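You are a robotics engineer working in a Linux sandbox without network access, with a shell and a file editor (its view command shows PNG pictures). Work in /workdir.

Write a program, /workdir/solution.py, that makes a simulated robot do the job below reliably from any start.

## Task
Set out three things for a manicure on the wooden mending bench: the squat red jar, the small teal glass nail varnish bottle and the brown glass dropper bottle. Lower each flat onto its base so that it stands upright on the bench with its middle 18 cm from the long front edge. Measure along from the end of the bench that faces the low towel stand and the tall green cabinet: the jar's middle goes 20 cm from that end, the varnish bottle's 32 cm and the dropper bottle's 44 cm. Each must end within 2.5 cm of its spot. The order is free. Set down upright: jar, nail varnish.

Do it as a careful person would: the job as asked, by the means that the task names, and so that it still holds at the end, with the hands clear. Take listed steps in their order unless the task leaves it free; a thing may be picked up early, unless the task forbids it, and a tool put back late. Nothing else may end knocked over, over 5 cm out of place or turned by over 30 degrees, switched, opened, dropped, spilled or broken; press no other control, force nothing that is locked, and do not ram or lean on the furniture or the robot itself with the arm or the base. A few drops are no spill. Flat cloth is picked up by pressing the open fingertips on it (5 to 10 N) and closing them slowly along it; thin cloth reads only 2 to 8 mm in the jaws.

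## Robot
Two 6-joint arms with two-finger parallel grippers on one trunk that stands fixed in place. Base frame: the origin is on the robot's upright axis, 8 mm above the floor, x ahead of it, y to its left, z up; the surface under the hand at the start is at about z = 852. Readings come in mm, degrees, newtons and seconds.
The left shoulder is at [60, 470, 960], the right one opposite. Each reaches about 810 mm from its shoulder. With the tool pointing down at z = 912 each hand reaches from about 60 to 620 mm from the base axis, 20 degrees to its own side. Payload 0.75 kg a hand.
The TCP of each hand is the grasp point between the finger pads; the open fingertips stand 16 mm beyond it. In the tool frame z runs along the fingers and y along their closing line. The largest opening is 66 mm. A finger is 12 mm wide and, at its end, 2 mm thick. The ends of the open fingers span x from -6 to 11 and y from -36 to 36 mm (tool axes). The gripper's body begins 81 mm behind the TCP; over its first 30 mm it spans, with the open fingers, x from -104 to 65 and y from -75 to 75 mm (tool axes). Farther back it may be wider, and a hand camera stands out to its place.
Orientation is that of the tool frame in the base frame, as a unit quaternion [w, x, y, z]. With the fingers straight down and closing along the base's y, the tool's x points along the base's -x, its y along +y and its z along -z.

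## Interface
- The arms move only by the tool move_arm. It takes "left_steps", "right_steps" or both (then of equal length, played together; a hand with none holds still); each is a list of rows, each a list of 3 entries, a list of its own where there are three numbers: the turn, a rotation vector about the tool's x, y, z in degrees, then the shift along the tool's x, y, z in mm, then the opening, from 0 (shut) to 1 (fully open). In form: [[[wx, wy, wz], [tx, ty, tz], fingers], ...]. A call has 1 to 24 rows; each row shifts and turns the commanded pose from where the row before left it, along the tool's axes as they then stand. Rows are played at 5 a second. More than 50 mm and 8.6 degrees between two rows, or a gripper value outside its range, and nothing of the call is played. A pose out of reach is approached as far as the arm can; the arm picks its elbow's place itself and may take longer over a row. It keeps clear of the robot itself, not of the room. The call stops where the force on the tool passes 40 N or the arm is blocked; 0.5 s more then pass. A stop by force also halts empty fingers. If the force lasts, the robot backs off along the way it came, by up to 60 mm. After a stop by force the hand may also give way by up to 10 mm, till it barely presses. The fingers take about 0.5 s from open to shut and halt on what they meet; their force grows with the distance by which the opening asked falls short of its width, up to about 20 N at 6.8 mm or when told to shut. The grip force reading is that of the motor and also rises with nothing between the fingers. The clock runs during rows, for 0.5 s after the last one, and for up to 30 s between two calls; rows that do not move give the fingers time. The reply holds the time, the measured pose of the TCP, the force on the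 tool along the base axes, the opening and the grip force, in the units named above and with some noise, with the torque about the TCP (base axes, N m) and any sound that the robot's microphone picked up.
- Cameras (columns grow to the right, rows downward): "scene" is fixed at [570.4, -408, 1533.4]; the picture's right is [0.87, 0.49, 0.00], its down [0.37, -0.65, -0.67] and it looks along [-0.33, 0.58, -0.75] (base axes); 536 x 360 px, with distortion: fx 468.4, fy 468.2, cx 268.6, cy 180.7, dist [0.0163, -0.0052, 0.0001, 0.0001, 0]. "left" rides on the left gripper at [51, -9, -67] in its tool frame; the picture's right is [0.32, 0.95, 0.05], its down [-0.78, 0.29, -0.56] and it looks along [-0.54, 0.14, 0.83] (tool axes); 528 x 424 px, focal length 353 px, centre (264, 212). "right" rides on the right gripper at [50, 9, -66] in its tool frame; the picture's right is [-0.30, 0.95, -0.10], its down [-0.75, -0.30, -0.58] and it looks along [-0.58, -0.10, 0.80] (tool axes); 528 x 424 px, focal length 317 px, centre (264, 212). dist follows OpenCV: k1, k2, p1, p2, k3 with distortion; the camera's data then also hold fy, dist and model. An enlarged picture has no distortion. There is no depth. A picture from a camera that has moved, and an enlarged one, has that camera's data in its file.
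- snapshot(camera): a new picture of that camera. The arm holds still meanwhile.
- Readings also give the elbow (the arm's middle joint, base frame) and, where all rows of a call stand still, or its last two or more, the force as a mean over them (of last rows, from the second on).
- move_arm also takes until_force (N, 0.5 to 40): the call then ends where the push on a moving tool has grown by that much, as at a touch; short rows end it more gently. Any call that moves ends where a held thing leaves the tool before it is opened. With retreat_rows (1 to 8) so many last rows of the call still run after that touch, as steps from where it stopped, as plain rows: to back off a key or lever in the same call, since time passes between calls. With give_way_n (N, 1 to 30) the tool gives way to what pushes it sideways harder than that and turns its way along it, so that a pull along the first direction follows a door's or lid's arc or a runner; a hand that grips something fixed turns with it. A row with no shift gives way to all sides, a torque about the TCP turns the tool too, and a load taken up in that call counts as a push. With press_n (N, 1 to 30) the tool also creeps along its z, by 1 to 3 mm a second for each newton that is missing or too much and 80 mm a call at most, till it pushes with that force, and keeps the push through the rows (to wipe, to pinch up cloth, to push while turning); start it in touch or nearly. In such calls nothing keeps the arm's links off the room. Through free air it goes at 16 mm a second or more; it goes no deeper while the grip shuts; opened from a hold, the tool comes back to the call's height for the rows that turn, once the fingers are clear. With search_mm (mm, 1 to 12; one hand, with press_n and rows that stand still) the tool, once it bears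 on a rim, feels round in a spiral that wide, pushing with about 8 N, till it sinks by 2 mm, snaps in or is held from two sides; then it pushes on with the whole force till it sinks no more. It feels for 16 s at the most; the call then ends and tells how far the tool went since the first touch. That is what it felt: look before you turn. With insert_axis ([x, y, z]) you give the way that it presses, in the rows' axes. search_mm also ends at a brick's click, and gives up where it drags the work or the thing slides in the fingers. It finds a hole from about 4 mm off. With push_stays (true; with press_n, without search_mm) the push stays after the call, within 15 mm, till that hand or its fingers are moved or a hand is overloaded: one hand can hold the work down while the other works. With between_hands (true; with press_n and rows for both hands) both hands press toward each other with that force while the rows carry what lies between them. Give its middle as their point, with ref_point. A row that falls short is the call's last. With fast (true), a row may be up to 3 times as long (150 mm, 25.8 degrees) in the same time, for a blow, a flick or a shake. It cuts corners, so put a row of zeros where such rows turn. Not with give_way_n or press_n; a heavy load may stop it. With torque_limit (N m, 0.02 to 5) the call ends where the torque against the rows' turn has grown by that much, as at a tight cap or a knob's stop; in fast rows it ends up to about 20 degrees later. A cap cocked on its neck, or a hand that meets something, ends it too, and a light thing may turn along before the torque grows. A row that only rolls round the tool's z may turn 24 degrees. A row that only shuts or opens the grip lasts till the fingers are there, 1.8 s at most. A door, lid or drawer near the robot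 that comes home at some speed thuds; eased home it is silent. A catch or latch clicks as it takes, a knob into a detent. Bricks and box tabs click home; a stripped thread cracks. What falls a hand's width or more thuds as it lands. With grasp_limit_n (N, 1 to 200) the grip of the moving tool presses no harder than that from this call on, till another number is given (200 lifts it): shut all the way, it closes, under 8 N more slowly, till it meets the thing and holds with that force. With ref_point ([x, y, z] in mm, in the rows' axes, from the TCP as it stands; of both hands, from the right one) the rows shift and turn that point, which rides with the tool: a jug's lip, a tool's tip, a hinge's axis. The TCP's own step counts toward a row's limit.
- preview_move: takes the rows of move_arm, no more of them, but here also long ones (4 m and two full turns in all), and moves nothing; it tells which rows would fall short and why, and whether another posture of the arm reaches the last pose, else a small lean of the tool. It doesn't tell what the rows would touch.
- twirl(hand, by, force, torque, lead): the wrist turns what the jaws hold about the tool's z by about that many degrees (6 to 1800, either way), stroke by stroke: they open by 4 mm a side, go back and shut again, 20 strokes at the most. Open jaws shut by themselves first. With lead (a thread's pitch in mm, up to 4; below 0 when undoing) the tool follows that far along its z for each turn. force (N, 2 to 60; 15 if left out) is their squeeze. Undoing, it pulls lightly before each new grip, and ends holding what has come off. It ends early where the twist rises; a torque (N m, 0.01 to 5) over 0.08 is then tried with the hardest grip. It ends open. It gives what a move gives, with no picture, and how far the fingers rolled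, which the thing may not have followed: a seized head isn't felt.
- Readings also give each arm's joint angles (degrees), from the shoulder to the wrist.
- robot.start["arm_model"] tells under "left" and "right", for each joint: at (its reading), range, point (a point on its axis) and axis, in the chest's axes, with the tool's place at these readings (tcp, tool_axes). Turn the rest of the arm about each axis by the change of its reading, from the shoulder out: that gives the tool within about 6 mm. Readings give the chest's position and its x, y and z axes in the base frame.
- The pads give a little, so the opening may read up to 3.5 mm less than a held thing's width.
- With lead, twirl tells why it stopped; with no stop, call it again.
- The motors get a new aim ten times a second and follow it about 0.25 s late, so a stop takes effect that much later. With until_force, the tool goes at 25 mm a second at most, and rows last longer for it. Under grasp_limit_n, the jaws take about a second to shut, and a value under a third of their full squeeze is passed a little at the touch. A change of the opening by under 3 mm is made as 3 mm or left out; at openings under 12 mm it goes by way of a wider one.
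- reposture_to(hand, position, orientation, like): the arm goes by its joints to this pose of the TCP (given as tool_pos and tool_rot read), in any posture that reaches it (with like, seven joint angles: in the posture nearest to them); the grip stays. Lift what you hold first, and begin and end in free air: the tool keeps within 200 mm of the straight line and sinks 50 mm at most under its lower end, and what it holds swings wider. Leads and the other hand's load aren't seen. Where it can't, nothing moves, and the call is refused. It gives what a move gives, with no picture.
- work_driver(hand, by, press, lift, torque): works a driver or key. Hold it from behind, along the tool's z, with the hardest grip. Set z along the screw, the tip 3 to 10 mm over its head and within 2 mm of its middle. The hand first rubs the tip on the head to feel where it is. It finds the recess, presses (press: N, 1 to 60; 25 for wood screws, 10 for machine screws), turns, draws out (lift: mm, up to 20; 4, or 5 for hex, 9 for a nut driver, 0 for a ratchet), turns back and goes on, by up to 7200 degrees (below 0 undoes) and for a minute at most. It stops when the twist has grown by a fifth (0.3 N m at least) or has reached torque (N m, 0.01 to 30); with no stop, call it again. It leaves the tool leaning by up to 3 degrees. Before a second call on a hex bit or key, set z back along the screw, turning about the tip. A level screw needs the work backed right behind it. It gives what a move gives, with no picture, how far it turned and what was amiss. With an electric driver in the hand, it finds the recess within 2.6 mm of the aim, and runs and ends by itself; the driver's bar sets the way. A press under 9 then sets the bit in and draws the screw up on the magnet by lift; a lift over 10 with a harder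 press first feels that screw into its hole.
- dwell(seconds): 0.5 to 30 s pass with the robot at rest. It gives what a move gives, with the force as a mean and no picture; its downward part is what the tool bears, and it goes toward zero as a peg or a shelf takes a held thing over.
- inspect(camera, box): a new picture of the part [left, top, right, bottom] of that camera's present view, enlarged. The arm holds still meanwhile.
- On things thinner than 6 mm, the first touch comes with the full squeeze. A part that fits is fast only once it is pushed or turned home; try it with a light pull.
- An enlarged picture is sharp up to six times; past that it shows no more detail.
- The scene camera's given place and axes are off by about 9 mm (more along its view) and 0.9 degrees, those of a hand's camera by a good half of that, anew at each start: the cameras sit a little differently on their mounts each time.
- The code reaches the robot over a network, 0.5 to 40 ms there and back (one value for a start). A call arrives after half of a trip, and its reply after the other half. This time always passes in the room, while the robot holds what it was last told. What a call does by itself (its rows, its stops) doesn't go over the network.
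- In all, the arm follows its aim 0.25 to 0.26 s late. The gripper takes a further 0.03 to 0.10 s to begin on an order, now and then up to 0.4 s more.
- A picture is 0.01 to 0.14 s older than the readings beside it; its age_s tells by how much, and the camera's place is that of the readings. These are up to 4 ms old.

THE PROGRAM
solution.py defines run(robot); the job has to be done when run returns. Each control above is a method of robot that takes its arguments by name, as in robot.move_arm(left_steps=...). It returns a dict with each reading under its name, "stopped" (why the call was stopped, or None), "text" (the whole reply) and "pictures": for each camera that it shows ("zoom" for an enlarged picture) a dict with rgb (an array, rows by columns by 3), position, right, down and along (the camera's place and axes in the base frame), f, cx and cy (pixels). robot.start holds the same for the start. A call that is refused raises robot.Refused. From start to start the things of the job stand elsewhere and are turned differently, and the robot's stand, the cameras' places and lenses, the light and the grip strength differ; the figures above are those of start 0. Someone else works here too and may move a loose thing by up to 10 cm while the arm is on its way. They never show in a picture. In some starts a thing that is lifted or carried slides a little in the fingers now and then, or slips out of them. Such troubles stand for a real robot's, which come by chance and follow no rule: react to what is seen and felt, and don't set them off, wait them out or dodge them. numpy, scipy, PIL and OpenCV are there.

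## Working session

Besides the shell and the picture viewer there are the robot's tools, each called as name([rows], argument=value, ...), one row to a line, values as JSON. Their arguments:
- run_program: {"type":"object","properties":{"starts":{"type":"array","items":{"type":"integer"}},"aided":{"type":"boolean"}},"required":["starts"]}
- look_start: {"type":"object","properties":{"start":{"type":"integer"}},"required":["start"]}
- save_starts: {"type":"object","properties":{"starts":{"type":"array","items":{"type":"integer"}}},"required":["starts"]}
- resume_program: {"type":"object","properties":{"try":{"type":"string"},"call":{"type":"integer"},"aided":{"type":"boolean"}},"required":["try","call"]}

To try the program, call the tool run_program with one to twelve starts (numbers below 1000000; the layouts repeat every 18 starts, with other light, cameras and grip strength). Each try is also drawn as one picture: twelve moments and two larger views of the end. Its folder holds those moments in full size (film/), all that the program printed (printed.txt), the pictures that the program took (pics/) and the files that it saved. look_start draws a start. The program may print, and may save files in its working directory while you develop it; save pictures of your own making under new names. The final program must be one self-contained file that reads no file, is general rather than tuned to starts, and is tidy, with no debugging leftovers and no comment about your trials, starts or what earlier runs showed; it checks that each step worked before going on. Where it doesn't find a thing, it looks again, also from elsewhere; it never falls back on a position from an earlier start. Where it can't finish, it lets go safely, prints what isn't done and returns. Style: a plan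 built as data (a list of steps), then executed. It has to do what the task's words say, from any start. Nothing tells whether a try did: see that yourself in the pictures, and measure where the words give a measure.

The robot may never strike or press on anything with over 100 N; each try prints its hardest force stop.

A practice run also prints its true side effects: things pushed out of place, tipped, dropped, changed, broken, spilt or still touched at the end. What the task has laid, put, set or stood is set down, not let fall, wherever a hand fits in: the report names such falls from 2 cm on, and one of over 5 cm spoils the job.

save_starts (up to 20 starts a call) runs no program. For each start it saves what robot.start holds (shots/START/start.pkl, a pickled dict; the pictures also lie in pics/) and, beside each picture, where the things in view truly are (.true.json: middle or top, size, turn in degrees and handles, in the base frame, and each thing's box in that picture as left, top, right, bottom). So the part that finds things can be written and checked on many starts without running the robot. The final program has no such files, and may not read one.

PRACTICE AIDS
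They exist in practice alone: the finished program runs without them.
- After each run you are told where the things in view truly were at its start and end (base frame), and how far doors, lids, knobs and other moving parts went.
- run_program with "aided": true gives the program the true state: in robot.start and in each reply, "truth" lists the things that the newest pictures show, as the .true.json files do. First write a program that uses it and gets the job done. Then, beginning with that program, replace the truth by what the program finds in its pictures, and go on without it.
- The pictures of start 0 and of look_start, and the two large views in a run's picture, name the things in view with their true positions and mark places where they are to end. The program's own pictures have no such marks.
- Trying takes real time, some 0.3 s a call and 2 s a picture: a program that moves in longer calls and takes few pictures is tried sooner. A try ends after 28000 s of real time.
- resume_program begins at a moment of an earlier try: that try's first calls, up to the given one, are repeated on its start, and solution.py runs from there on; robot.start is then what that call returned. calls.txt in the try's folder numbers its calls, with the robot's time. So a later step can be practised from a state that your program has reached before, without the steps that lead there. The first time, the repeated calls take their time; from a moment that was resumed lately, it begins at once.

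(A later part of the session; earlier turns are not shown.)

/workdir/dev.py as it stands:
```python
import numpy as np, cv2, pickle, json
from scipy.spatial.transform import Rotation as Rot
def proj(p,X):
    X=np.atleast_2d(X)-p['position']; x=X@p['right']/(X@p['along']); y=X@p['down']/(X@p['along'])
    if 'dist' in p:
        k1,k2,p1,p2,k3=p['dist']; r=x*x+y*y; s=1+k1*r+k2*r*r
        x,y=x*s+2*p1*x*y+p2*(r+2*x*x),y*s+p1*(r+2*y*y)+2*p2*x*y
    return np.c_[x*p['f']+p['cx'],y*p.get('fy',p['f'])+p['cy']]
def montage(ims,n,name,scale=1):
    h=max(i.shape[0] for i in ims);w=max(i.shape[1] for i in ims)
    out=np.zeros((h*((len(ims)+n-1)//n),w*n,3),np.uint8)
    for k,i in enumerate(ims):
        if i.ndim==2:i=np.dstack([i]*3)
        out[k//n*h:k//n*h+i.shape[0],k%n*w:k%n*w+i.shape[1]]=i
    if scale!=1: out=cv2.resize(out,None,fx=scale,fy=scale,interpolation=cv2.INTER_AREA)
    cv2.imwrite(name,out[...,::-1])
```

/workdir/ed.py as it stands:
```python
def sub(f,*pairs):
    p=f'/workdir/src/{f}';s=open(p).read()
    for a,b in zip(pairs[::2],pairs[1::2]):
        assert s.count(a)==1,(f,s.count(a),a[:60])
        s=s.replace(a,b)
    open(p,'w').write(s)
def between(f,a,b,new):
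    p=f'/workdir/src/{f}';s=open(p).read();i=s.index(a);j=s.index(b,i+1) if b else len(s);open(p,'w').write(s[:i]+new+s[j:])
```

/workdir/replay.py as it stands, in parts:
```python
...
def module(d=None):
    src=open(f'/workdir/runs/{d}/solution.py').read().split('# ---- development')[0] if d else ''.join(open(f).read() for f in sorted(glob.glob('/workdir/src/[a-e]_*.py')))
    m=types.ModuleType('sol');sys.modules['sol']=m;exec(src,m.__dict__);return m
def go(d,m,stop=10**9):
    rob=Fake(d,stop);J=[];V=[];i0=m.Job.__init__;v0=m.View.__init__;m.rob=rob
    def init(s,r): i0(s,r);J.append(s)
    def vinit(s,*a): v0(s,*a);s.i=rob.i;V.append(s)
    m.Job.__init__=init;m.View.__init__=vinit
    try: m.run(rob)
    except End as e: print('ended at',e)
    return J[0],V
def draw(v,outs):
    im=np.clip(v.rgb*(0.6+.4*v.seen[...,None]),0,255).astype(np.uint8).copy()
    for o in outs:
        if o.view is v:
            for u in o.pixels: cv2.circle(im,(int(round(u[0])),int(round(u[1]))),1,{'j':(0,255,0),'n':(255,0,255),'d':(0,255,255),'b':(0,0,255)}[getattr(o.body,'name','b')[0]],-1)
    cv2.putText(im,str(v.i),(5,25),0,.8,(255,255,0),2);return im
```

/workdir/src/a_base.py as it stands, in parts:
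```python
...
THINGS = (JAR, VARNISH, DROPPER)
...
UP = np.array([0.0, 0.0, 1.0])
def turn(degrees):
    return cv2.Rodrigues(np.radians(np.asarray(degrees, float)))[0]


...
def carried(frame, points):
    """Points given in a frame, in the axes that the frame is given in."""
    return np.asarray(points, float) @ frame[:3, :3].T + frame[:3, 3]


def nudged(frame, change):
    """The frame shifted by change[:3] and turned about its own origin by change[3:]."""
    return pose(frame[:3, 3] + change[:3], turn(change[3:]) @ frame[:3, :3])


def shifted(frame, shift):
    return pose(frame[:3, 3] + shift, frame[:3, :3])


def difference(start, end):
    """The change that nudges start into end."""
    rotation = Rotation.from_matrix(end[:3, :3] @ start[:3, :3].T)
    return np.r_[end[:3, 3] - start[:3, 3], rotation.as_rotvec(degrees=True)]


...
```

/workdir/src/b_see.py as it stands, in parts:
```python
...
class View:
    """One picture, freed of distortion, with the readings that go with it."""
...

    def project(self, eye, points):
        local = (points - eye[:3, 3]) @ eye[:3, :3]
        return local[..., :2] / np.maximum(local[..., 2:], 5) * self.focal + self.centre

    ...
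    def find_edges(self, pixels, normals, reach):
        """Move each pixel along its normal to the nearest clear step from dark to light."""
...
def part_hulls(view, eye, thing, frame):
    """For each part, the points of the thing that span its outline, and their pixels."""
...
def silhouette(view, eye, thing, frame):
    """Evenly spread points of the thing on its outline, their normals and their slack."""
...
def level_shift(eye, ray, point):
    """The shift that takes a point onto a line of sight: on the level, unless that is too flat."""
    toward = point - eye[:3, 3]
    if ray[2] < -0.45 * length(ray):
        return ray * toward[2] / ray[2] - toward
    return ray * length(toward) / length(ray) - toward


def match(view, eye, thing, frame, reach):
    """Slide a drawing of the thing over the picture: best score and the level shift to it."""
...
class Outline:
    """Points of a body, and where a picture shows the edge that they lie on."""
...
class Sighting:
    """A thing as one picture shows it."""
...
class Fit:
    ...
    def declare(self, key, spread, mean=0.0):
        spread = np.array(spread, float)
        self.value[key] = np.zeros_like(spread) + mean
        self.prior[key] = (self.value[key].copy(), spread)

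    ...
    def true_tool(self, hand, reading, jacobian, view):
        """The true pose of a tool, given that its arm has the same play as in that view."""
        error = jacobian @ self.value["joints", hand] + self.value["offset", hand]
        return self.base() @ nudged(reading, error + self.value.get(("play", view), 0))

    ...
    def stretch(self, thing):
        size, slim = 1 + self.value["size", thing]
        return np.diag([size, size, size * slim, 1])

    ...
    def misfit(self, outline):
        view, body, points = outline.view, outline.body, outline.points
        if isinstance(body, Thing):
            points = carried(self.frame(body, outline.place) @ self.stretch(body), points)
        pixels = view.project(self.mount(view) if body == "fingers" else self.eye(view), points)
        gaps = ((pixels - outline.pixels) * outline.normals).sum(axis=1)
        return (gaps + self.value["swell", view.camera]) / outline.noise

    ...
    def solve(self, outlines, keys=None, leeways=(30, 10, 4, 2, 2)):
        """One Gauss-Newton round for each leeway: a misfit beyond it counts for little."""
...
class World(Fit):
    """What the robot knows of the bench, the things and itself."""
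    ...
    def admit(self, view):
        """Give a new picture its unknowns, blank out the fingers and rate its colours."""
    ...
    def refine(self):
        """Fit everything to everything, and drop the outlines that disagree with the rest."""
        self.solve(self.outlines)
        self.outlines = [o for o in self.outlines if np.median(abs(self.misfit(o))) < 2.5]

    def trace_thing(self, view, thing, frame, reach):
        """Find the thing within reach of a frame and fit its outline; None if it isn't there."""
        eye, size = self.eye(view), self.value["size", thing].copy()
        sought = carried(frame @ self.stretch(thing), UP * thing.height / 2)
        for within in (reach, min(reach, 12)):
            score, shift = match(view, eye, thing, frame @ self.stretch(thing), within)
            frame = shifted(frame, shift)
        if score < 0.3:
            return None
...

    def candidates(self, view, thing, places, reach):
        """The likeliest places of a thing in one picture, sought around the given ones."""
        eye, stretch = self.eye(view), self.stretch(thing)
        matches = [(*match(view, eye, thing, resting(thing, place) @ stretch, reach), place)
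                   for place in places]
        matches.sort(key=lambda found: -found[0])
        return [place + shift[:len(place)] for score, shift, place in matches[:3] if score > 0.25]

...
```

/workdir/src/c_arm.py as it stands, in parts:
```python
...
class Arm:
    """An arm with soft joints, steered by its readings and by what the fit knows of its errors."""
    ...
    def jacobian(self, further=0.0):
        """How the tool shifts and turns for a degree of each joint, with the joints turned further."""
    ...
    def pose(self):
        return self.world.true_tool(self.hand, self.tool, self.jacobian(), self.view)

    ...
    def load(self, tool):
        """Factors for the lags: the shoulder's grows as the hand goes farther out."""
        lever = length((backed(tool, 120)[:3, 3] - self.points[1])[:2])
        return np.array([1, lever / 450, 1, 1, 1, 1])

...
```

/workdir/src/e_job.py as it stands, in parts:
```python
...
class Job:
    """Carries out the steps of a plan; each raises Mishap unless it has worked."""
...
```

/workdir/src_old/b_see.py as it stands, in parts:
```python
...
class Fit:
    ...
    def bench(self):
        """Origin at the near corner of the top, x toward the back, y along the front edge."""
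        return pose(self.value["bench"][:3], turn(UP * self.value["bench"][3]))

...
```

```bash
cd /workdir && cat src/e_job.py src/z_dev.py; cat replay.py sv.py ed.py
```

```text
# ---------------------------------------------------------------- doing it

# Poses from which the hands look over the bench: position in the base frame, heading and lean.
REST = {"left": ((370, 430, 1180), -90, 0), "right": ((370, -420, 1180), 92, 0)}
VIEWPOINTS = {
    "left": [((280, 160, 1160), -10, -6), ((370, 220, 1160), -90, -3)],
    "right": [((380, -200, 1150), -80, -12), ((270, -170, 1160), 5, -6),
              ((320, -280, 1150), 55, -12), ((400, -280, 1170), 95, 0)],
}
MORE_VIEWPOINTS = {
    "left": [((260, 70, 1110), -20, 0), ((300, 330, 1130), -10, -10), ((420, 250, 1100), -100, 10)],
    "right": [((460, -330, 1110), -50, -5), ((260, -80, 1110), 10, 0), ((440, -280, 1100), 100, 5)],
}


class Job:
    """Carries out the steps of a plan; each raises Mishap unless it has worked."""

    def __init__(self, robot):
        self.robot, self.world = robot, World()
        self.arms = {hand: Arm(robot, self.world, hand) for hand in HANDS}
        self.bench_found = False
        self.held = self.hold = None    # the thing in the jaws, and its frame in the tool's

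    def scene(self):
        return View("scene", self.robot.snapshot(camera="scene")["pictures"]["scene"])

    def look_around(self, viewpoints):
        views = []
        for hand, arm in self.arms.items():
            for viewpoint in [*viewpoints[hand], REST[hand]]:
                arm.swing(*viewpoint)
                views.append(arm.look())
        return views + [self.scene()]

    def survey(self):
        """Find the bench and the things afresh, from further viewpoints if need be."""
        world, views = self.world, []
        world.places = {}
        for hand, arm in self.arms.items():
            arm.swing(*REST[hand])
        for viewpoints in (VIEWPOINTS, MORE_VIEWPOINTS):
            views += self.look_around(viewpoints)
            if not self.bench_found:
                for hand in HANDS:
                    world.trace_fingers([view for view in views if view.camera == hand])
            for view in views:
                world.admit(view)
            self.bench_found |= world.find_bench(views, self.bench_found)
            missing = [thing for thing in THINGS if thing not in world.places]
            if self.bench_found and all([world.find_thing(thing, views) for thing in missing]):
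                break
        if not world.places:
            raise Mishap("neither bench nor things are found")
        world.refine()
        return world.bare_wood([view for view in views if view.tool is not None])

    def check(self, view):
        """Take in a new picture; gives the things that it shows, which must not have moved."""
        world = self.world
        world.admit(view)
        if self.held:
            arm, thing = self.held
            view.seen *= 1 - grown(world.cover(view, thing, arm.pose() @ self.hold), 8)
        moves = {thing: world.follow(view, thing) for thing in world.places}
        world.refine()
        for thing, distance in moves.items():
            if distance is not None and distance > 12:
                raise Mishap(f"the {thing.name} is not where it was")
        return [thing for thing, distance in moves.items() if distance is not None]

    def take(self, arm, step):
        """Come in along the fingers, looking and correcting on the way; grip and lift."""
        thing = step.thing

        def grip():
            return gripping(self.world, thing, self.world.place(thing), step.axes)

        arm.set_jaws(thing.opening)
        arm.move(hovering(grip()), stroke=110, pace=25)
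        seen = 0
        for distance in (HOVER / -step.axes[2, 2], 80, 48, 24, 0):
            arm.move(backed(grip(), distance))
            seen += thing in self.check(arm.look())
            if distance < 80 and not seen:
                raise Mishap(f"the {thing.name} is not seen from close by")
            arm.align(backed(grip(), distance), (5, 1.5, 5) if distance < 80 else 8)
        arm.set_jaws(0)
        self.check_grip(arm, thing)
        self.held = arm, thing
        self.hold = np.linalg.inv(arm.pose()) @ resting(thing, self.world.place(thing))
        del self.world.places[thing]
        lifted = shifted(arm.pose(), UP * LIFT)
        arm.move(lifted, pace=6)
        arm.align(lifted, 5)
        self.check_grip(arm, thing)
        arm.look()
        self.check_way(arm)

    def check_grip(self, arm, thing):
        if not thing.widths[0] < arm.opening < thing.widths[1]:
            raise Mishap(f"the {thing.name} is not in the jaws")

    def check_way(self, arm):
        self.check(self.scene())
        for other in self.arms.values():
            if other is not arm:
                self.check(other.look())

    def over(self, arm, place, height):
        """The tool's pose with the held thing upright at a height over a place."""
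        frame = arm.pose() @ self.hold
        upright = turn(np.degrees(np.cross(frame[:3, 2], UP))) @ frame[:3, :3]
        return pose([*place, height], upright) @ np.linalg.inv(self.hold)

    def carry(self, arm, step):
        start = (arm.pose() @ self.hold)[:2, 3]
        count = int(length(step.place - start) / 40) + 1
        for place in np.linspace(start, step.place, count + 1)[1:]:
            arm.glide(pose([*place, LIFT]) @ np.linalg.inv(self.hold), pace=10)
            self.check_grip(arm, step.thing)

    def lower(self, arm, place):
        """Lower the held thing till the bench bears it, and ease the push off again."""
        above = pose([*place, 8]) @ np.linalg.inv(self.hold)
        arm.move(above, pace=4)
        heights = [arm.tool[2, 3]]
        while len(heights) < 4 or heights[-4] - heights[-1] > 2.5:
            if len(heights) > 14:
                raise Mishap("the bench is not felt")
            arm.play([shifted(arm.command, -2.5 * UP)])
            heights.append(arm.tool[2, 3])
        arm.play([shifted(arm.command, 6 * UP)])

    def set_down(self, arm, step):
        thing = step.thing
        arm.look()
        self.lower(arm, step.place)
        self.check_grip(arm, thing)
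        self.world.settle(thing, (arm.pose() @ self.hold)[:2, 3])
        self.held = None
        arm.set_jaws(thing.opening)
        arm.move(hovering(arm.pose()), stroke=30)
        self.check(arm.look())
        self.rest(arm)

    def rest(self, arm):
        position, heading, lean = REST[arm.hand]
        way = difference(arm.pose(), self.world.base() @ pose(position, tool_axes(heading, lean)))
        arm.move(nudged(arm.pose(), way / 2), stroke=110, pace=25)
        arm.swing(position, heading, lean)
        arm.set_jaws(FULL_OPENING)

    def back_off(self, arm, thing):
        """After a mishap: set down what is still held, let go and draw the hand clear."""
        if self.held and arm.opening > thing.widths[0]:
            self.lower(arm, (arm.pose() @ self.hold)[:2, 3])
        self.held = None
        arm.set_jaws(thing.opening)
        tool = arm.pose()
        rise = max(HOVER + 50 - tool[2, 3], 0)
        arm.move(backed(tool, rise / -tool[2, 2]), stroke=30)
        self.rest(arm)

    def execute(self, plan):
        for step in plan:
            arm = self.arms[step.hand]
            try:
                getattr(self, step.action)(arm, step)
            except Mishap as mishap:
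                print(f"{step.action}, {step.thing.name}: {mishap}")
                self.back_off(arm, step.thing)
                return


def run(robot):
    job = Job(robot)
    for _ in range(6):
        plan = Planner(job.world, job.arms, job.survey()).plan()
        if not plan:
            break
        job.execute(plan)
    for thing in THINGS:
        if thing not in job.world.places or not in_place(thing, job.world.place(thing)):
            print(f"Not done: the {thing.name} does not stand on its spot.")


# ---- development wrapper
import pickle, sys, time, traceback
_run = run
class _Rec:
    def __init__(s, robot):
        s.r = robot; s.start = robot.start; s.Refused = robot.Refused; s.log = [('start', {}, s.pack(robot.start), '')]
    def pack(s, r):
        r = dict(r)
        if r.get('pictures'): r['pictures'] = {c: {**p, 'rgb': cv2.imencode('.png', np.asarray(p['rgb']))[1]} for c, p in r['pictures'].items()}
        return r
    def __getattr__(s, name):
        def call(**kw):
            where = '>'.join(f.name for f in traceback.extract_stack()[:-1] if f.name in dir(Job) + dir(Arm) and f.name not in ('execute', 'play'))
            try: r = getattr(s.r, name)(**kw)
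            except s.Refused as e:
                s.log.append((name, kw, str(e), where)); raise
            s.log.append((name, kw, s.pack(r), where)); return r
        return call
def run(robot):
    rec = _Rec(robot); t0 = time.process_time()
    try: _run(rec)
    except Exception: print(traceback.format_exc()[-700:])
    pickle.dump(rec.log, open('rec.pkl', 'wb')); print('calls', len(rec.log), 'cpu', round(time.process_time() - t0))
"""replay a recorded try through its own solution.py (or the present sources); the calls must come in the same order"""
import sys,types,cv2,numpy as np,ana,glob,truth as TR
from dev import montage
class End(BaseException): pass
class Fake:
    class Refused(Exception): pass
    def __init__(s,d,stop=10**9): s.L=ana.rec(d);s.i=0;s.start=s.un(s.L[0][2]);s.stop=stop
    def un(s,r):
        r=dict(r)
        if r.get('pictures'): r['pictures']={c:{**p,'rgb':cv2.imdecode(p['rgb'],1)} for c,p in r['pictures'].items()}
        return r
    def __getattr__(s,name):
        def call(**kw):
            s.i+=1
            if s.i>=min(len(s.L),s.stop) or s.L[s.i][0]!=name: raise End(s.i)
            return s.un(s.L[s.i][2])
        return call
def module(d=None):
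    src=open(f'/workdir/runs/{d}/solution.py').read().split('# ---- development')[0] if d else ''.join(open(f).read() for f in sorted(glob.glob('/workdir/src/[a-e]_*.py')))
    m=types.ModuleType('sol');sys.modules['sol']=m;exec(src,m.__dict__);return m
def go(d,m,stop=10**9):
    rob=Fake(d,stop);J=[];V=[];i0=m.Job.__init__;v0=m.View.__init__;m.rob=rob
    def init(s,r): i0(s,r);J.append(s)
    def vinit(s,*a): v0(s,*a);s.i=rob.i;V.append(s)
    m.Job.__init__=init;m.View.__init__=vinit
    try: m.run(rob)
    except End as e: print('ended at',e)
    return J[0],V
def draw(v,outs):
    im=np.clip(v.rgb*(0.6+.4*v.seen[...,None]),0,255).astype(np.uint8).copy()
    for o in outs:
        if o.view is v:
            for u in o.pixels: cv2.circle(im,(int(round(u[0])),int(round(u[1]))),1,{'j':(0,255,0),'n':(255,0,255),'d':(0,255,255),'b':(0,0,255)}[getattr(o.body,'name','b')[0]],-1)
    cv2.putText(im,str(v.i),(5,25),0,.8,(255,255,0),2);return im
from replay import *
d=sys.argv[1];st=int(d.split('start')[1]);m=module(d if len(sys.argv)<4 else None);J,V=go(d,m,int(sys.argv[2]));W=J.world
c,yaw,z=TR.bench(st);print(W.value['bench']-[*c,z,yaw],[W.place(t) for t in W.places],[W.value['size',t]*100 for t in m.THINGS])
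print({k:v for k,v in W.value.items() if k[0] in('mount','joints','offset')})
for v in V: print(v.i,v.camera,[(getattr(o.body,'name',o.body)[:3],float(np.median(abs(W.misfit(o))).round(1))) for o in W.outlines if o.view is v],W.value.get(('play',v)))
montage([draw(v,W.outlines) for v in V[-10:]],5,'pics/a.png',.7)
def sub(f,*pairs):
    p=f'/workdir/src/{f}';s=open(p).read()
    for a,b in zip(pairs[::2],pairs[1::2]):
        assert s.count(a)==1,(f,s.count(a),a[:60])
        s=s.replace(a,b)
    open(p,'w').write(s)
def between(f,a,b,new):
    p=f'/workdir/src/{f}';s=open(p).read();i=s.index(a);j=s.index(b,i+1) if b else len(s);open(p,'w').write(s[:i]+new+s[j:])
```

```bash
cd /workdir && sed -n '/^class Fit/,/def misfit/p' src/b_see.py; cat held.py ana.py res.py; ls runs
```

```text
class Fit:
    """Unknown poses, sizes and errors, fitted to outlines by robust least squares."""

    def __init__(self):
        self.value, self.prior = {}, {}
        self.loose_frame = np.eye(4)

    def declare(self, key, spread, mean=0.0):
        spread = np.array(spread, float)
        self.value[key] = np.zeros_like(spread) + mean
        self.prior[key] = (self.value[key].copy(), spread)

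    def base(self):
        """The robot's base frame."""
        return np.linalg.inv(pose(self.value["bench"][:3], turn(UP * self.value["bench"][3])))

    def true_tool(self, hand, reading, jacobian, view):
        """The true pose of a tool, given that its arm has the same play as in that view."""
        error = jacobian @ self.value["joints", hand] + self.value["offset", hand]
        return self.base() @ nudged(reading, error + self.value.get(("play", view), 0))

    def mount(self, view):
        """The camera's true pose on its tool, or in the base frame."""
        return nudged(view.eye, self.value["mount", view.camera])

    def eye(self, view):
        if view.tool is None:
            return self.base() @ self.mount(view)
        return self.true_tool(view.camera, view.tool, view.jacobian, view) @ self.mount(view)

    def stretch(self, thing):
        size, slim = 1 + self.value["size", thing]
        return np.diag([size, size, size * slim, 1])

    def frame(self, thing, place):
        if place == "loose":
            return nudged(self.loose_frame, self.value[place])
        return resting(thing, self.value[place])

    def unknowns(self, outline):
        view = outline.view
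        keys = [("mount", view.camera), ("swell", view.camera)]
        if outline.body != "fingers":
            keys.append("bench")
            if view.tool is not None:
                keys += [("joints", view.camera), ("offset", view.camera), ("play", view)]
            if outline.body != "bench":
                keys += [("size", outline.body), outline.place]
        return keys

    def misfit(self, outline):
from replay import *
ims=[]
for d in sys.argv[1:]:
    L=ana.rec(d);g={}
    for i,(name,kw,r,w) in enumerate(L):
        if name=='move_arm': h=list(kw)[0][:-6];g[h]=kw[h+'_steps'][-1][2]
        if name=='snapshot' and g.get(kw['camera'])==0:
            im=cv2.imdecode(r['pictures'][kw['camera']]['rgb'],1);cv2.putText(im,d[9:]+':'+str(i),(5,35),0,1.2,(255,255,0),2);ims.append(im)
montage(ims,8,'pics/a.png',.45)
import sys,pickle,glob,numpy as np,truth as TR
np.set_printoptions(precision=1,suppress=True,linewidth=190)
def rec(d): return pickle.load(open(f'/workdir/runs/{d}/rec.pkl','rb'))
def inb(st,p):
    c,yaw,z=TR.bench(st);u,n=TR.axes(yaw);d=np.array(p[:2])-c;return np.array([d@n,d@u,p[2]-z])
def trace(d,a=0,b=9999):
    st=int(d.split('start')[1]);L=rec(d)
    for i,(name,kw,r,where) in enumerate(L):
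        if not a<=i<b: continue
        if isinstance(r,str): print(i,name,where,'REFUSED',r);continue
        if name=='snapshot':
            print(i,'snap',kw['camera'],' '.join(f"{t['name'][:4]}{inb(st,[*t['centre'][:2],t['foot_top_z'][0]]).round()}t{t.get('tilt')}" for t in r.get('truth',[]) if t['name'] in TR.NAMES.values()))
        elif name!='start':
            h=kw.get('hand') or ('left' if 'left_steps' in kw else 'right')
            extra=[l for l in r['text'].split('\n') if l and not l.startswith(('left_','right_','chest','time')) and 'joints allow' not in l]
            print(i,where,h[0],inb(st,r[h+'_tool_pos']),'q',np.array(r[h+'_joint angles'])[[0,1,3,4,5,6]],'fz',r[h+'_contact_force'][2],'w',r[h+'_gripper_width'],r['stopped'] or '',*[e[:90] for e in extra])
if __name__=='__main__': trace(sys.argv[1],*map(int,sys.argv[2:]))
import sys,glob,re,numpy as np,ana,truth as TR
for d in sorted(glob.glob(f'/workdir/runs/{sys.argv[1]}_*'),key=lambda d:int(d.split('start')[1])):
    d=d.split('/')[-1];st=int(d.split('start')[1]);L=ana.rec(d);T={};tilt=0
    for name,kw,r,w in L:
        if isinstance(r,dict):
            for t in r.get('truth',[]):
                T[t['name']]=t
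                if t['name'] in TR.NAMES.values(): tilt=max(tilt,t['tilt'])
    print(d,len(L),'grips',sum(w=='take>set_jaws' and list(kw.values())[0][-1][2]==0 for n,kw,r,w in L),'aligns',sum('align' in l[3] for l in L),'maxtilt',tilt,*[f"{k}{ana.inb(st,T[n]['centre'])[:2]-[180,a]}" for (k,n),a in zip(TR.NAMES.items(),(200,320,440)) if n in T])
002_start0
002_start10
002_start5
003_start0
003_start1
003_start11
003_start13
003_start15
003_start3
003_start4
003_start5
003_start6
003_start8
004_start7
005_start0
005_start1
005_start11
005_start13
005_start15
005_start3
005_start4
005_start5
005_start6
005_start8
006_start13
006_start34
007_start0
007_start4
008_start1
008_start2
008_start3
008_start5
008_start6
008_start7
008_start8
008_start9
009_start11
009_start14
009_start15
009_start17
009_start6
```

```bash
cd /workdir && cat > h2.py <<'E'
from replay import *
d=sys.argv[1];L=ana.rec(d);g={};ims=[]
for i,(name,kw,r,w) in enumerate(L):
    if name=='move_arm': h=list(kw)[0][:-6];g[h]=kw[h+'_steps'][-1][2]
    if name=='snapshot' and g.get(kw['camera'])==0:
        im=cv2.imdecode(r['pictures'][kw['camera']]['rgb'],1);cv2.putText(im,d[9:]+':'+str(i),(5,35),0,1.2,(255,255,0),2);ims.append(im)
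montage(ims[:6],3,'pics/a.png',1)
E
python h2.py 009_start14
```

```text
(no output)
```

View /workdir/pics/a.png

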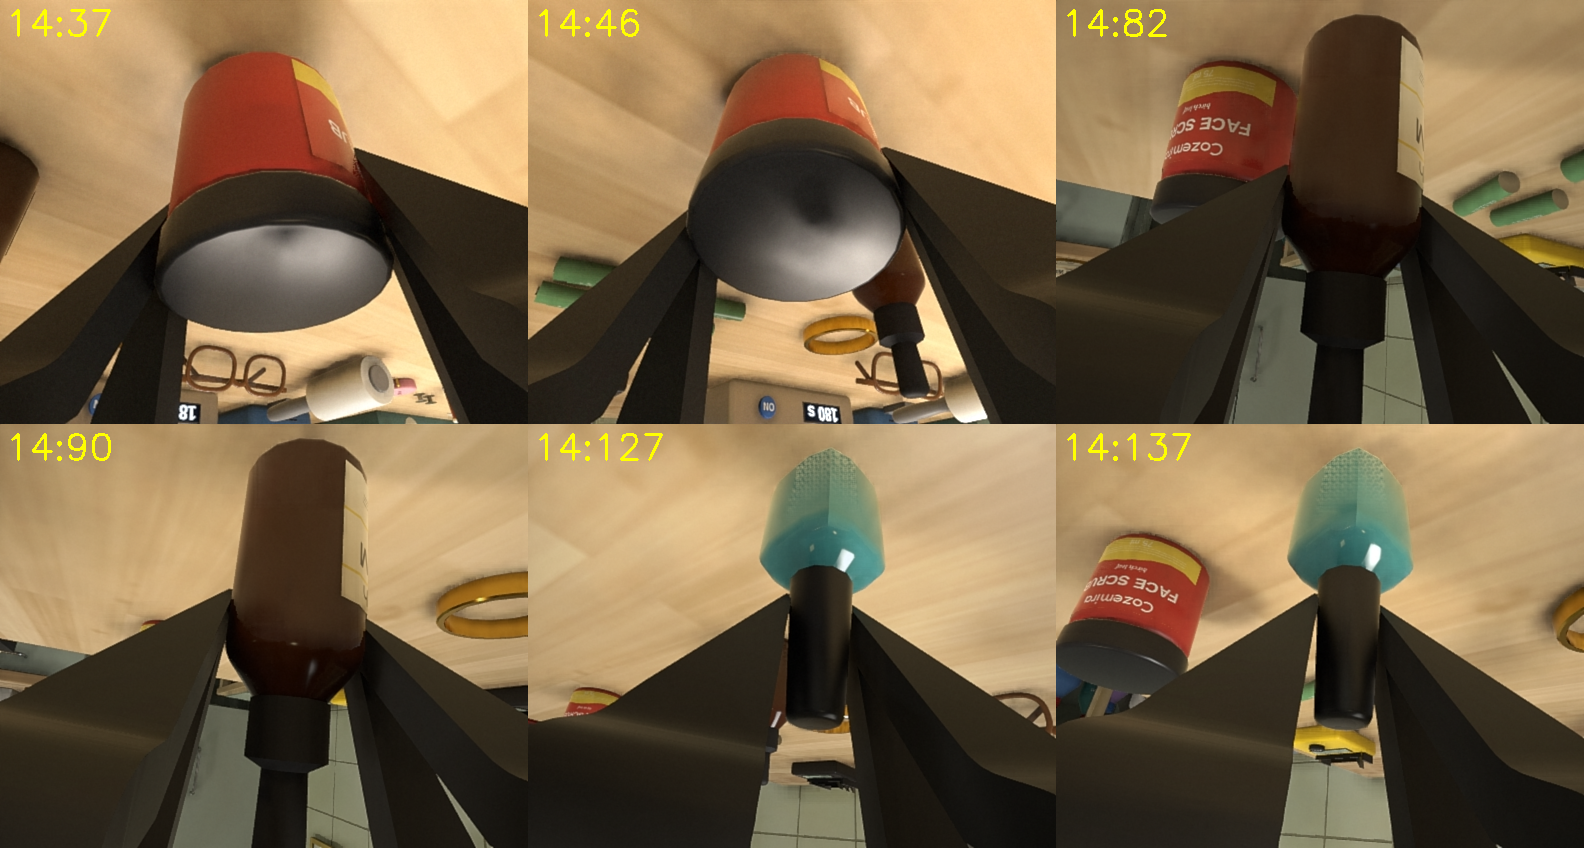

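```bash
cd /workdir && cp -r src src_v9 && cat > p1.py <<'E'
from ed import *
sub('b_see.py',
'''        self.loose_frame = np.eye(4)
''','''        self.loose = None    # a pivot, and in its axes the frame of the thing being traced
''',
'''            return nudged(self.loose_frame, self.value[place])
''','''            pivot, frame = self.loose
            return pivot @ nudged(np.eye(4), self.value[place]) @ frame
''',
'''    def project(self, eye, points):
''','''    def drop_picture(self):
        self.rgb = self.light = self.seen = self.likeness = None

    def project(self, eye, points):
''',
'''        self.solve(self.outlines)
        self.outlines = [o for o in self.outlines if np.median(abs(self.misfit(o))) < 2.5]
''','''        while self.outlines:
            self.solve(self.outlines)
            misfits = [np.median(abs(self.misfit(outline))) for outline in self.outlines]
            if max(misfits) < 2.5:
                return
            del self.outlines[np.argmax(misfits)]
''')
between('b_see.py','    def trace_thing(','    def candidates(','''    def fit_outline(self, view, thing, pivot, frame, spread, keys):
        """Nudge a thing about a pivot till its outline lies on edges in the picture. Gives the
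        share of the outline that does, the outline and the thing's frame."""
        self.loose = pivot, np.linalg.inv(pivot) @ frame
        self.declare("loose", spread)
        eye = self.eye(view)
        scale = view.scale(eye, carried(frame, UP * thing.height / 2))
        for within in (4, 3, 2, 1.2):
            shape = frame @ self.stretch(thing)
            points, normals, slack = silhouette(view, eye, thing, shape)
            pixels = view.project(eye, carried(shape, points))
            pixels, good = view.find_edges(pixels, normals, max(within * scale, 2))
            if good.sum() < 12:
                return 0, None, frame
            noise = np.hypot(0.5, slack[good] * scale)
            outline = Outline(view, thing, points[good], pixels[good], normals[good], noise)
            self.solve([outline], keys, (2 * within, within))
            frame = self.frame(thing, "loose")
        return (abs(self.misfit(outline)) < 2).sum() / len(points), outline, frame

    def trace_thing(self, view, thing, frame, reach):
        """Find the thing within reach of a frame and fit its outline; None if it isn't there."""
        eye, size = self.eye(view), self.value["size", thing].copy()
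        sought = carried(frame @ self.stretch(thing), UP * thing.height / 2)
        for within in (reach, min(reach, 12)):
            score, shift = match(view, eye, thing, frame @ self.stretch(thing), within)
            frame = shifted(frame, shift)
        if score < 0.3:
            return None
        share, outline, frame = self.fit_outline(
            view, thing, frame, frame, [15, 15, 15, 3, 3, 3], ["loose", ("size", thing)])
        middle = carried(frame @ self.stretch(thing), UP * thing.height / 2)
        self.value["size", thing] = size
        if share < 0.4:
            return None
        return Sighting(outline, level_shift(eye, middle - eye[:3, 3], sought), score * share)

    def trace_held(self, view, thing, hold):
        """The frame, in the tool's, of a thing that may have slid and pivoted between the pads."""
        tool = self.true_tool(view.camera, view.tool, view.jacobian, view)
        fits = []
        for slide, pivot in itertools.product((0, 7, 14, 21), (0, -10, 10, -20, 20)):
            frame = tool @ pose(0, turn([0, pivot, 0])) @ hold @ pose(-slide * UP)
            fits.append(self.fit_outline(view, thing, tool, frame, [5, 1, 5, 1, 5, 1], ["loose"]))
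        self.fits = fits
        share, _, frame = max(fits, key=lambda fit: fit[0])
        return np.linalg.inv(tool) @ frame if share > 0.3 else None

''')
E
python p1.py && cat > h3.py <<'E'
# in-hand tracking on recorded tries: replay with the try's own program, then use present code on its state
from replay import *
import time,pickle,os
def collect(d):
    f=f'/workdir/runs/{d}/held.pkl'
    if os.path.exists(f): return pickle.load(open(f,'rb'))
    m=module(d);out=[];l0=m.Arm.look;JJ=[];i0=m.Job.__init__
    def init(s,r): i0(s,r);JJ.append(s)
    m.Job.__init__=init
    def look(s):
        v=l0(s);J=JJ[0]
        if J.held and J.held[0] is s:
            W=J.world;t=J.held[1]
            out.append(dict(i=m.rob.i,hand=s.hand,thing=t.name,hold=J.hold.copy(),val={(k if isinstance(k,str) else (k[0],getattr(k[1],'name',k[1]))):x.copy() for k,x in W.value.items() if k=='bench' or k[0] in('mount','swell','joints','offset','size')},tool=s.tool,opening=s.opening,jac=s.jacobian()))
        return v
    m.Arm.look=look;go(d,m);pickle.dump(out,open(f,'wb'));return out
def setup(m,d,c,L):
    W=m.World();T={t.name:t for t in m.THINGS}
    for k,x in c['val'].items(): W.value[k if k=='bench' else (k[0],T.get(k[1],k[1]))]=x.copy()
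    arm=types.SimpleNamespace(tool=c['tool'],opening=c['opening'],jacobian=lambda:c['jac'])
    p=L[c['i']][2]['pictures'][c['hand']];v=m.View(c['hand'],{**p,'rgb':cv2.imdecode(p['rgb'],1)},arm);v.i=c['i'];W.admit(v)
    return W,v,T[c['thing']]
if __name__=='__main__':
  ims=[]
  for d in sys.argv[1:]:
    C=collect(d);m=module();L=ana.rec(d)
    for c in C:
        W,v,t=setup(m,d,c,L);t0=time.time();h=W.trace_held(v,t,c['hold'])
        tr=[x for x in L[c['i']][2].get('truth',[]) if x['name']==list(TR.NAMES.values())[m.THINGS.index(t)]]
        sh=sorted([f[0] for f in W.fits])[::-1];b=max(W.fits,key=lambda f:f[0])
        print(d[9:],c['i'],t.name[:3],m.difference(np.eye(4),h@np.linalg.inv(c['hold'])) if h is not None else None,'share %.2f first %.2f'%(sh[0],W.fits[0][0]),'tilt seen %.1f'%np.degrees(np.arccos(b[2][2,2])),'true',tr and tr[0]['tilt'],'z %.1f'%b[2][2,3],tr and '%.1f'%(tr[0]['foot_top_z'][0]-TR.bench(int(d[9:]))[2]),'%.1fs'%(time.time()-t0))
        im=draw(v,[b[1]] if b[1] else [])
        for _,px in m.part_hulls(v,W.eye(v),t,b[2]@W.stretch(t)): cv2.polylines(im,[px.round().astype(np.int32)],True,(255,255,255),1)
        ims.append(im[:,90:440])
  montage(ims,8,'pics/a.png',.6)
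E
python h3.py 009_start14 009_start11 009_start15 009_start6
```

```text
14 37 jar [-0.7 -0.3 -0.3  0.1  1.3 -0. ] share 0.57 first 0.56 tilt seen 1.0 true 0 z 23.9 23.5 0.7s
14 46 jar [ 1.3 -0.9 11.  -0.1 -6.7 -0. ] share 0.55 first 0.34 tilt seen 6.6 true 11 z 10.2 3.5 0.5s
14 82 dro [-1.9  1.5  0.8  0.6  4.7 -0.4] share 0.71 first 0.70 tilt seen 4.8 true 0 z 25.5 23.5 0.7s
14 90 dro [-0.8  0.9  0.1  0.5  2.6 -0.3] share 0.70 first 0.69 tilt seen 2.6 true 1 z 22.4 20.5 0.6s
14 127 nai [ 1.3 -0.7 -1.9 -0.6 -4.   0.2] share 0.68 first 0.67 tilt seen 4.4 true 0 z 22.6 21.5 0.4s
14 137 nai [-0.4 -0.2 -0.1 -0.3 -0.4  0.1] share 0.63 first 0.63 tilt seen 0.5 true 1 z 20.7 20.5 0.4s
11 38 jar [-0.1 -0.8 -0.1  0.2 -1.6 -0. ] share 0.59 first 0.59 tilt seen 2.2 true 0 z 22.4 22.5 0.4s
11 44 jar [ 0.1 -1.   0.2 -0.  -1.9 -0.1] share 0.60 first 0.60 tilt seen 2.0 true 1 z 20.6 19.5 0.3s
11 81 dro [-2.   0.2  3.3  0.2  3.8 -0.1] share 0.65 first 0.60 tilt seen 3.6 true 1 z 24.0 23.5 0.5s
11 89 dro [-2.  -0.7  0.3  0.2  3.4 -0.2] share 0.65 first 0.62 tilt seen 3.4 true 0 z 22.5 19.5 0.6s
11 124 nai [ 0.2  0.2  4.4 -0.2 -2.2  0.1] share 0.73 first 0.63 tilt seen 1.9 true 1 z 16.0 19.5 0.4s
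11 139 nai [ 0.2 -0.2  5.6 -0.2 -3.8  0.1] share 0.60 first 0.55 tilt seen 4.0 true 1 z 14.9 19.5 0.4s
15 42 jar [-1.   1.6  0.2 -0.5  0.7  0.3] share 0.57 first 0.57 tilt seen 1.0 true 0 z 25.0 24.5 0.6s
15 52 jar [-0.5  1.8  0.5 -0.5  0.6  0.3] share 0.54 first 0.54 tilt seen 0.5 true 1 z 21.7 21.5 0.6s
15 88 dro [-0.5  0.6  1.9 -0.1  0.9  0. ] share 0.70 first 0.70 tilt seen 1.1 true 0 z 19.3 20.5 0.9s
15 98 dro [-0.8  1.   2.4 -0.1  0.5 -0. ] share 0.68 first 0.68 tilt seen 0.8 true 0 z 18.4 19.5 0.9s
15 134 nai [-0.9 -0.8  0.3 -0.4 -1.6  0. ] share 0.55 first 0.55 tilt seen 1.9 true 1 z 22.4 22.5 0.5s
15 143 nai [-1.3 -1.   0.6 -0.3 -2.   0. ] share 0.48 first 0.48 tilt seen 2.3 true 1 z 19.9 19.5 0.5s
15 179 nai [-1.2  2.   0.1  1.  -2.4 -0.1] share 0.61 first 0.58 tilt seen 3.0 true 1 z 24.2 23.5 0.4s
15 187 nai [-1.   2.   0.3  0.9 -2.4 -0.1] share 0.60 first 0.54 tilt seen 2.9 true 2 z 21.8 20.5 0.5s
6 42 jar [ 1.7 -0.8 -0.7 -0.1 -1.3  0.1] share 0.51 first 0.50 tilt seen 1.5 true 1 z 19.5 19.5 0.3s
6 55 jar [-1.3 -0.6  0.1 -0.1  3.1  0.1] share 0.48 first 0.48 tilt seen 3.0 true 0 z 23.3 22.5 0.8s
6 91 dro [-0.6 -0.1  3.1 -0.1 -0.1  0. ] share 0.74 first 0.69 tilt seen 0.4 true 0 z 20.3 22.5 1.1s
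6 99 dro [-1.5 -0.4  4.2 -0.2  2.1  0.1] share 0.73 first 0.69 tilt seen 2.3 true 0 z 16.8 19.5 0.4s
6 135 nai [-0.6 -1.7 -0.5 -0.3 -7.4 -0. ] share 0.59 first 0.50 tilt seen 7.5 true 1 z 21.9 21.5 0.2s
6 143 nai [-0.7 -1.3 -0.6 -0.3 -8.5 -0. ] share 0.55 first 0.47 tilt seen 8.2 true 1 z 21.9 21.5 0.6s
6 178 nai [ 0.3  0.6 -0.8  0.3 -1.8 -0.1] share 0.60 first 0.60 tilt seen 2.3 true 1 z 24.1 22.5 0.6s
6 185 nai [ 0.7  0.2 -0.9  0.2 -1.8 -0. ] share 0.60 first 0.60 tilt seen 1.8 true 0 z 23.2 22.5 0.5s
```

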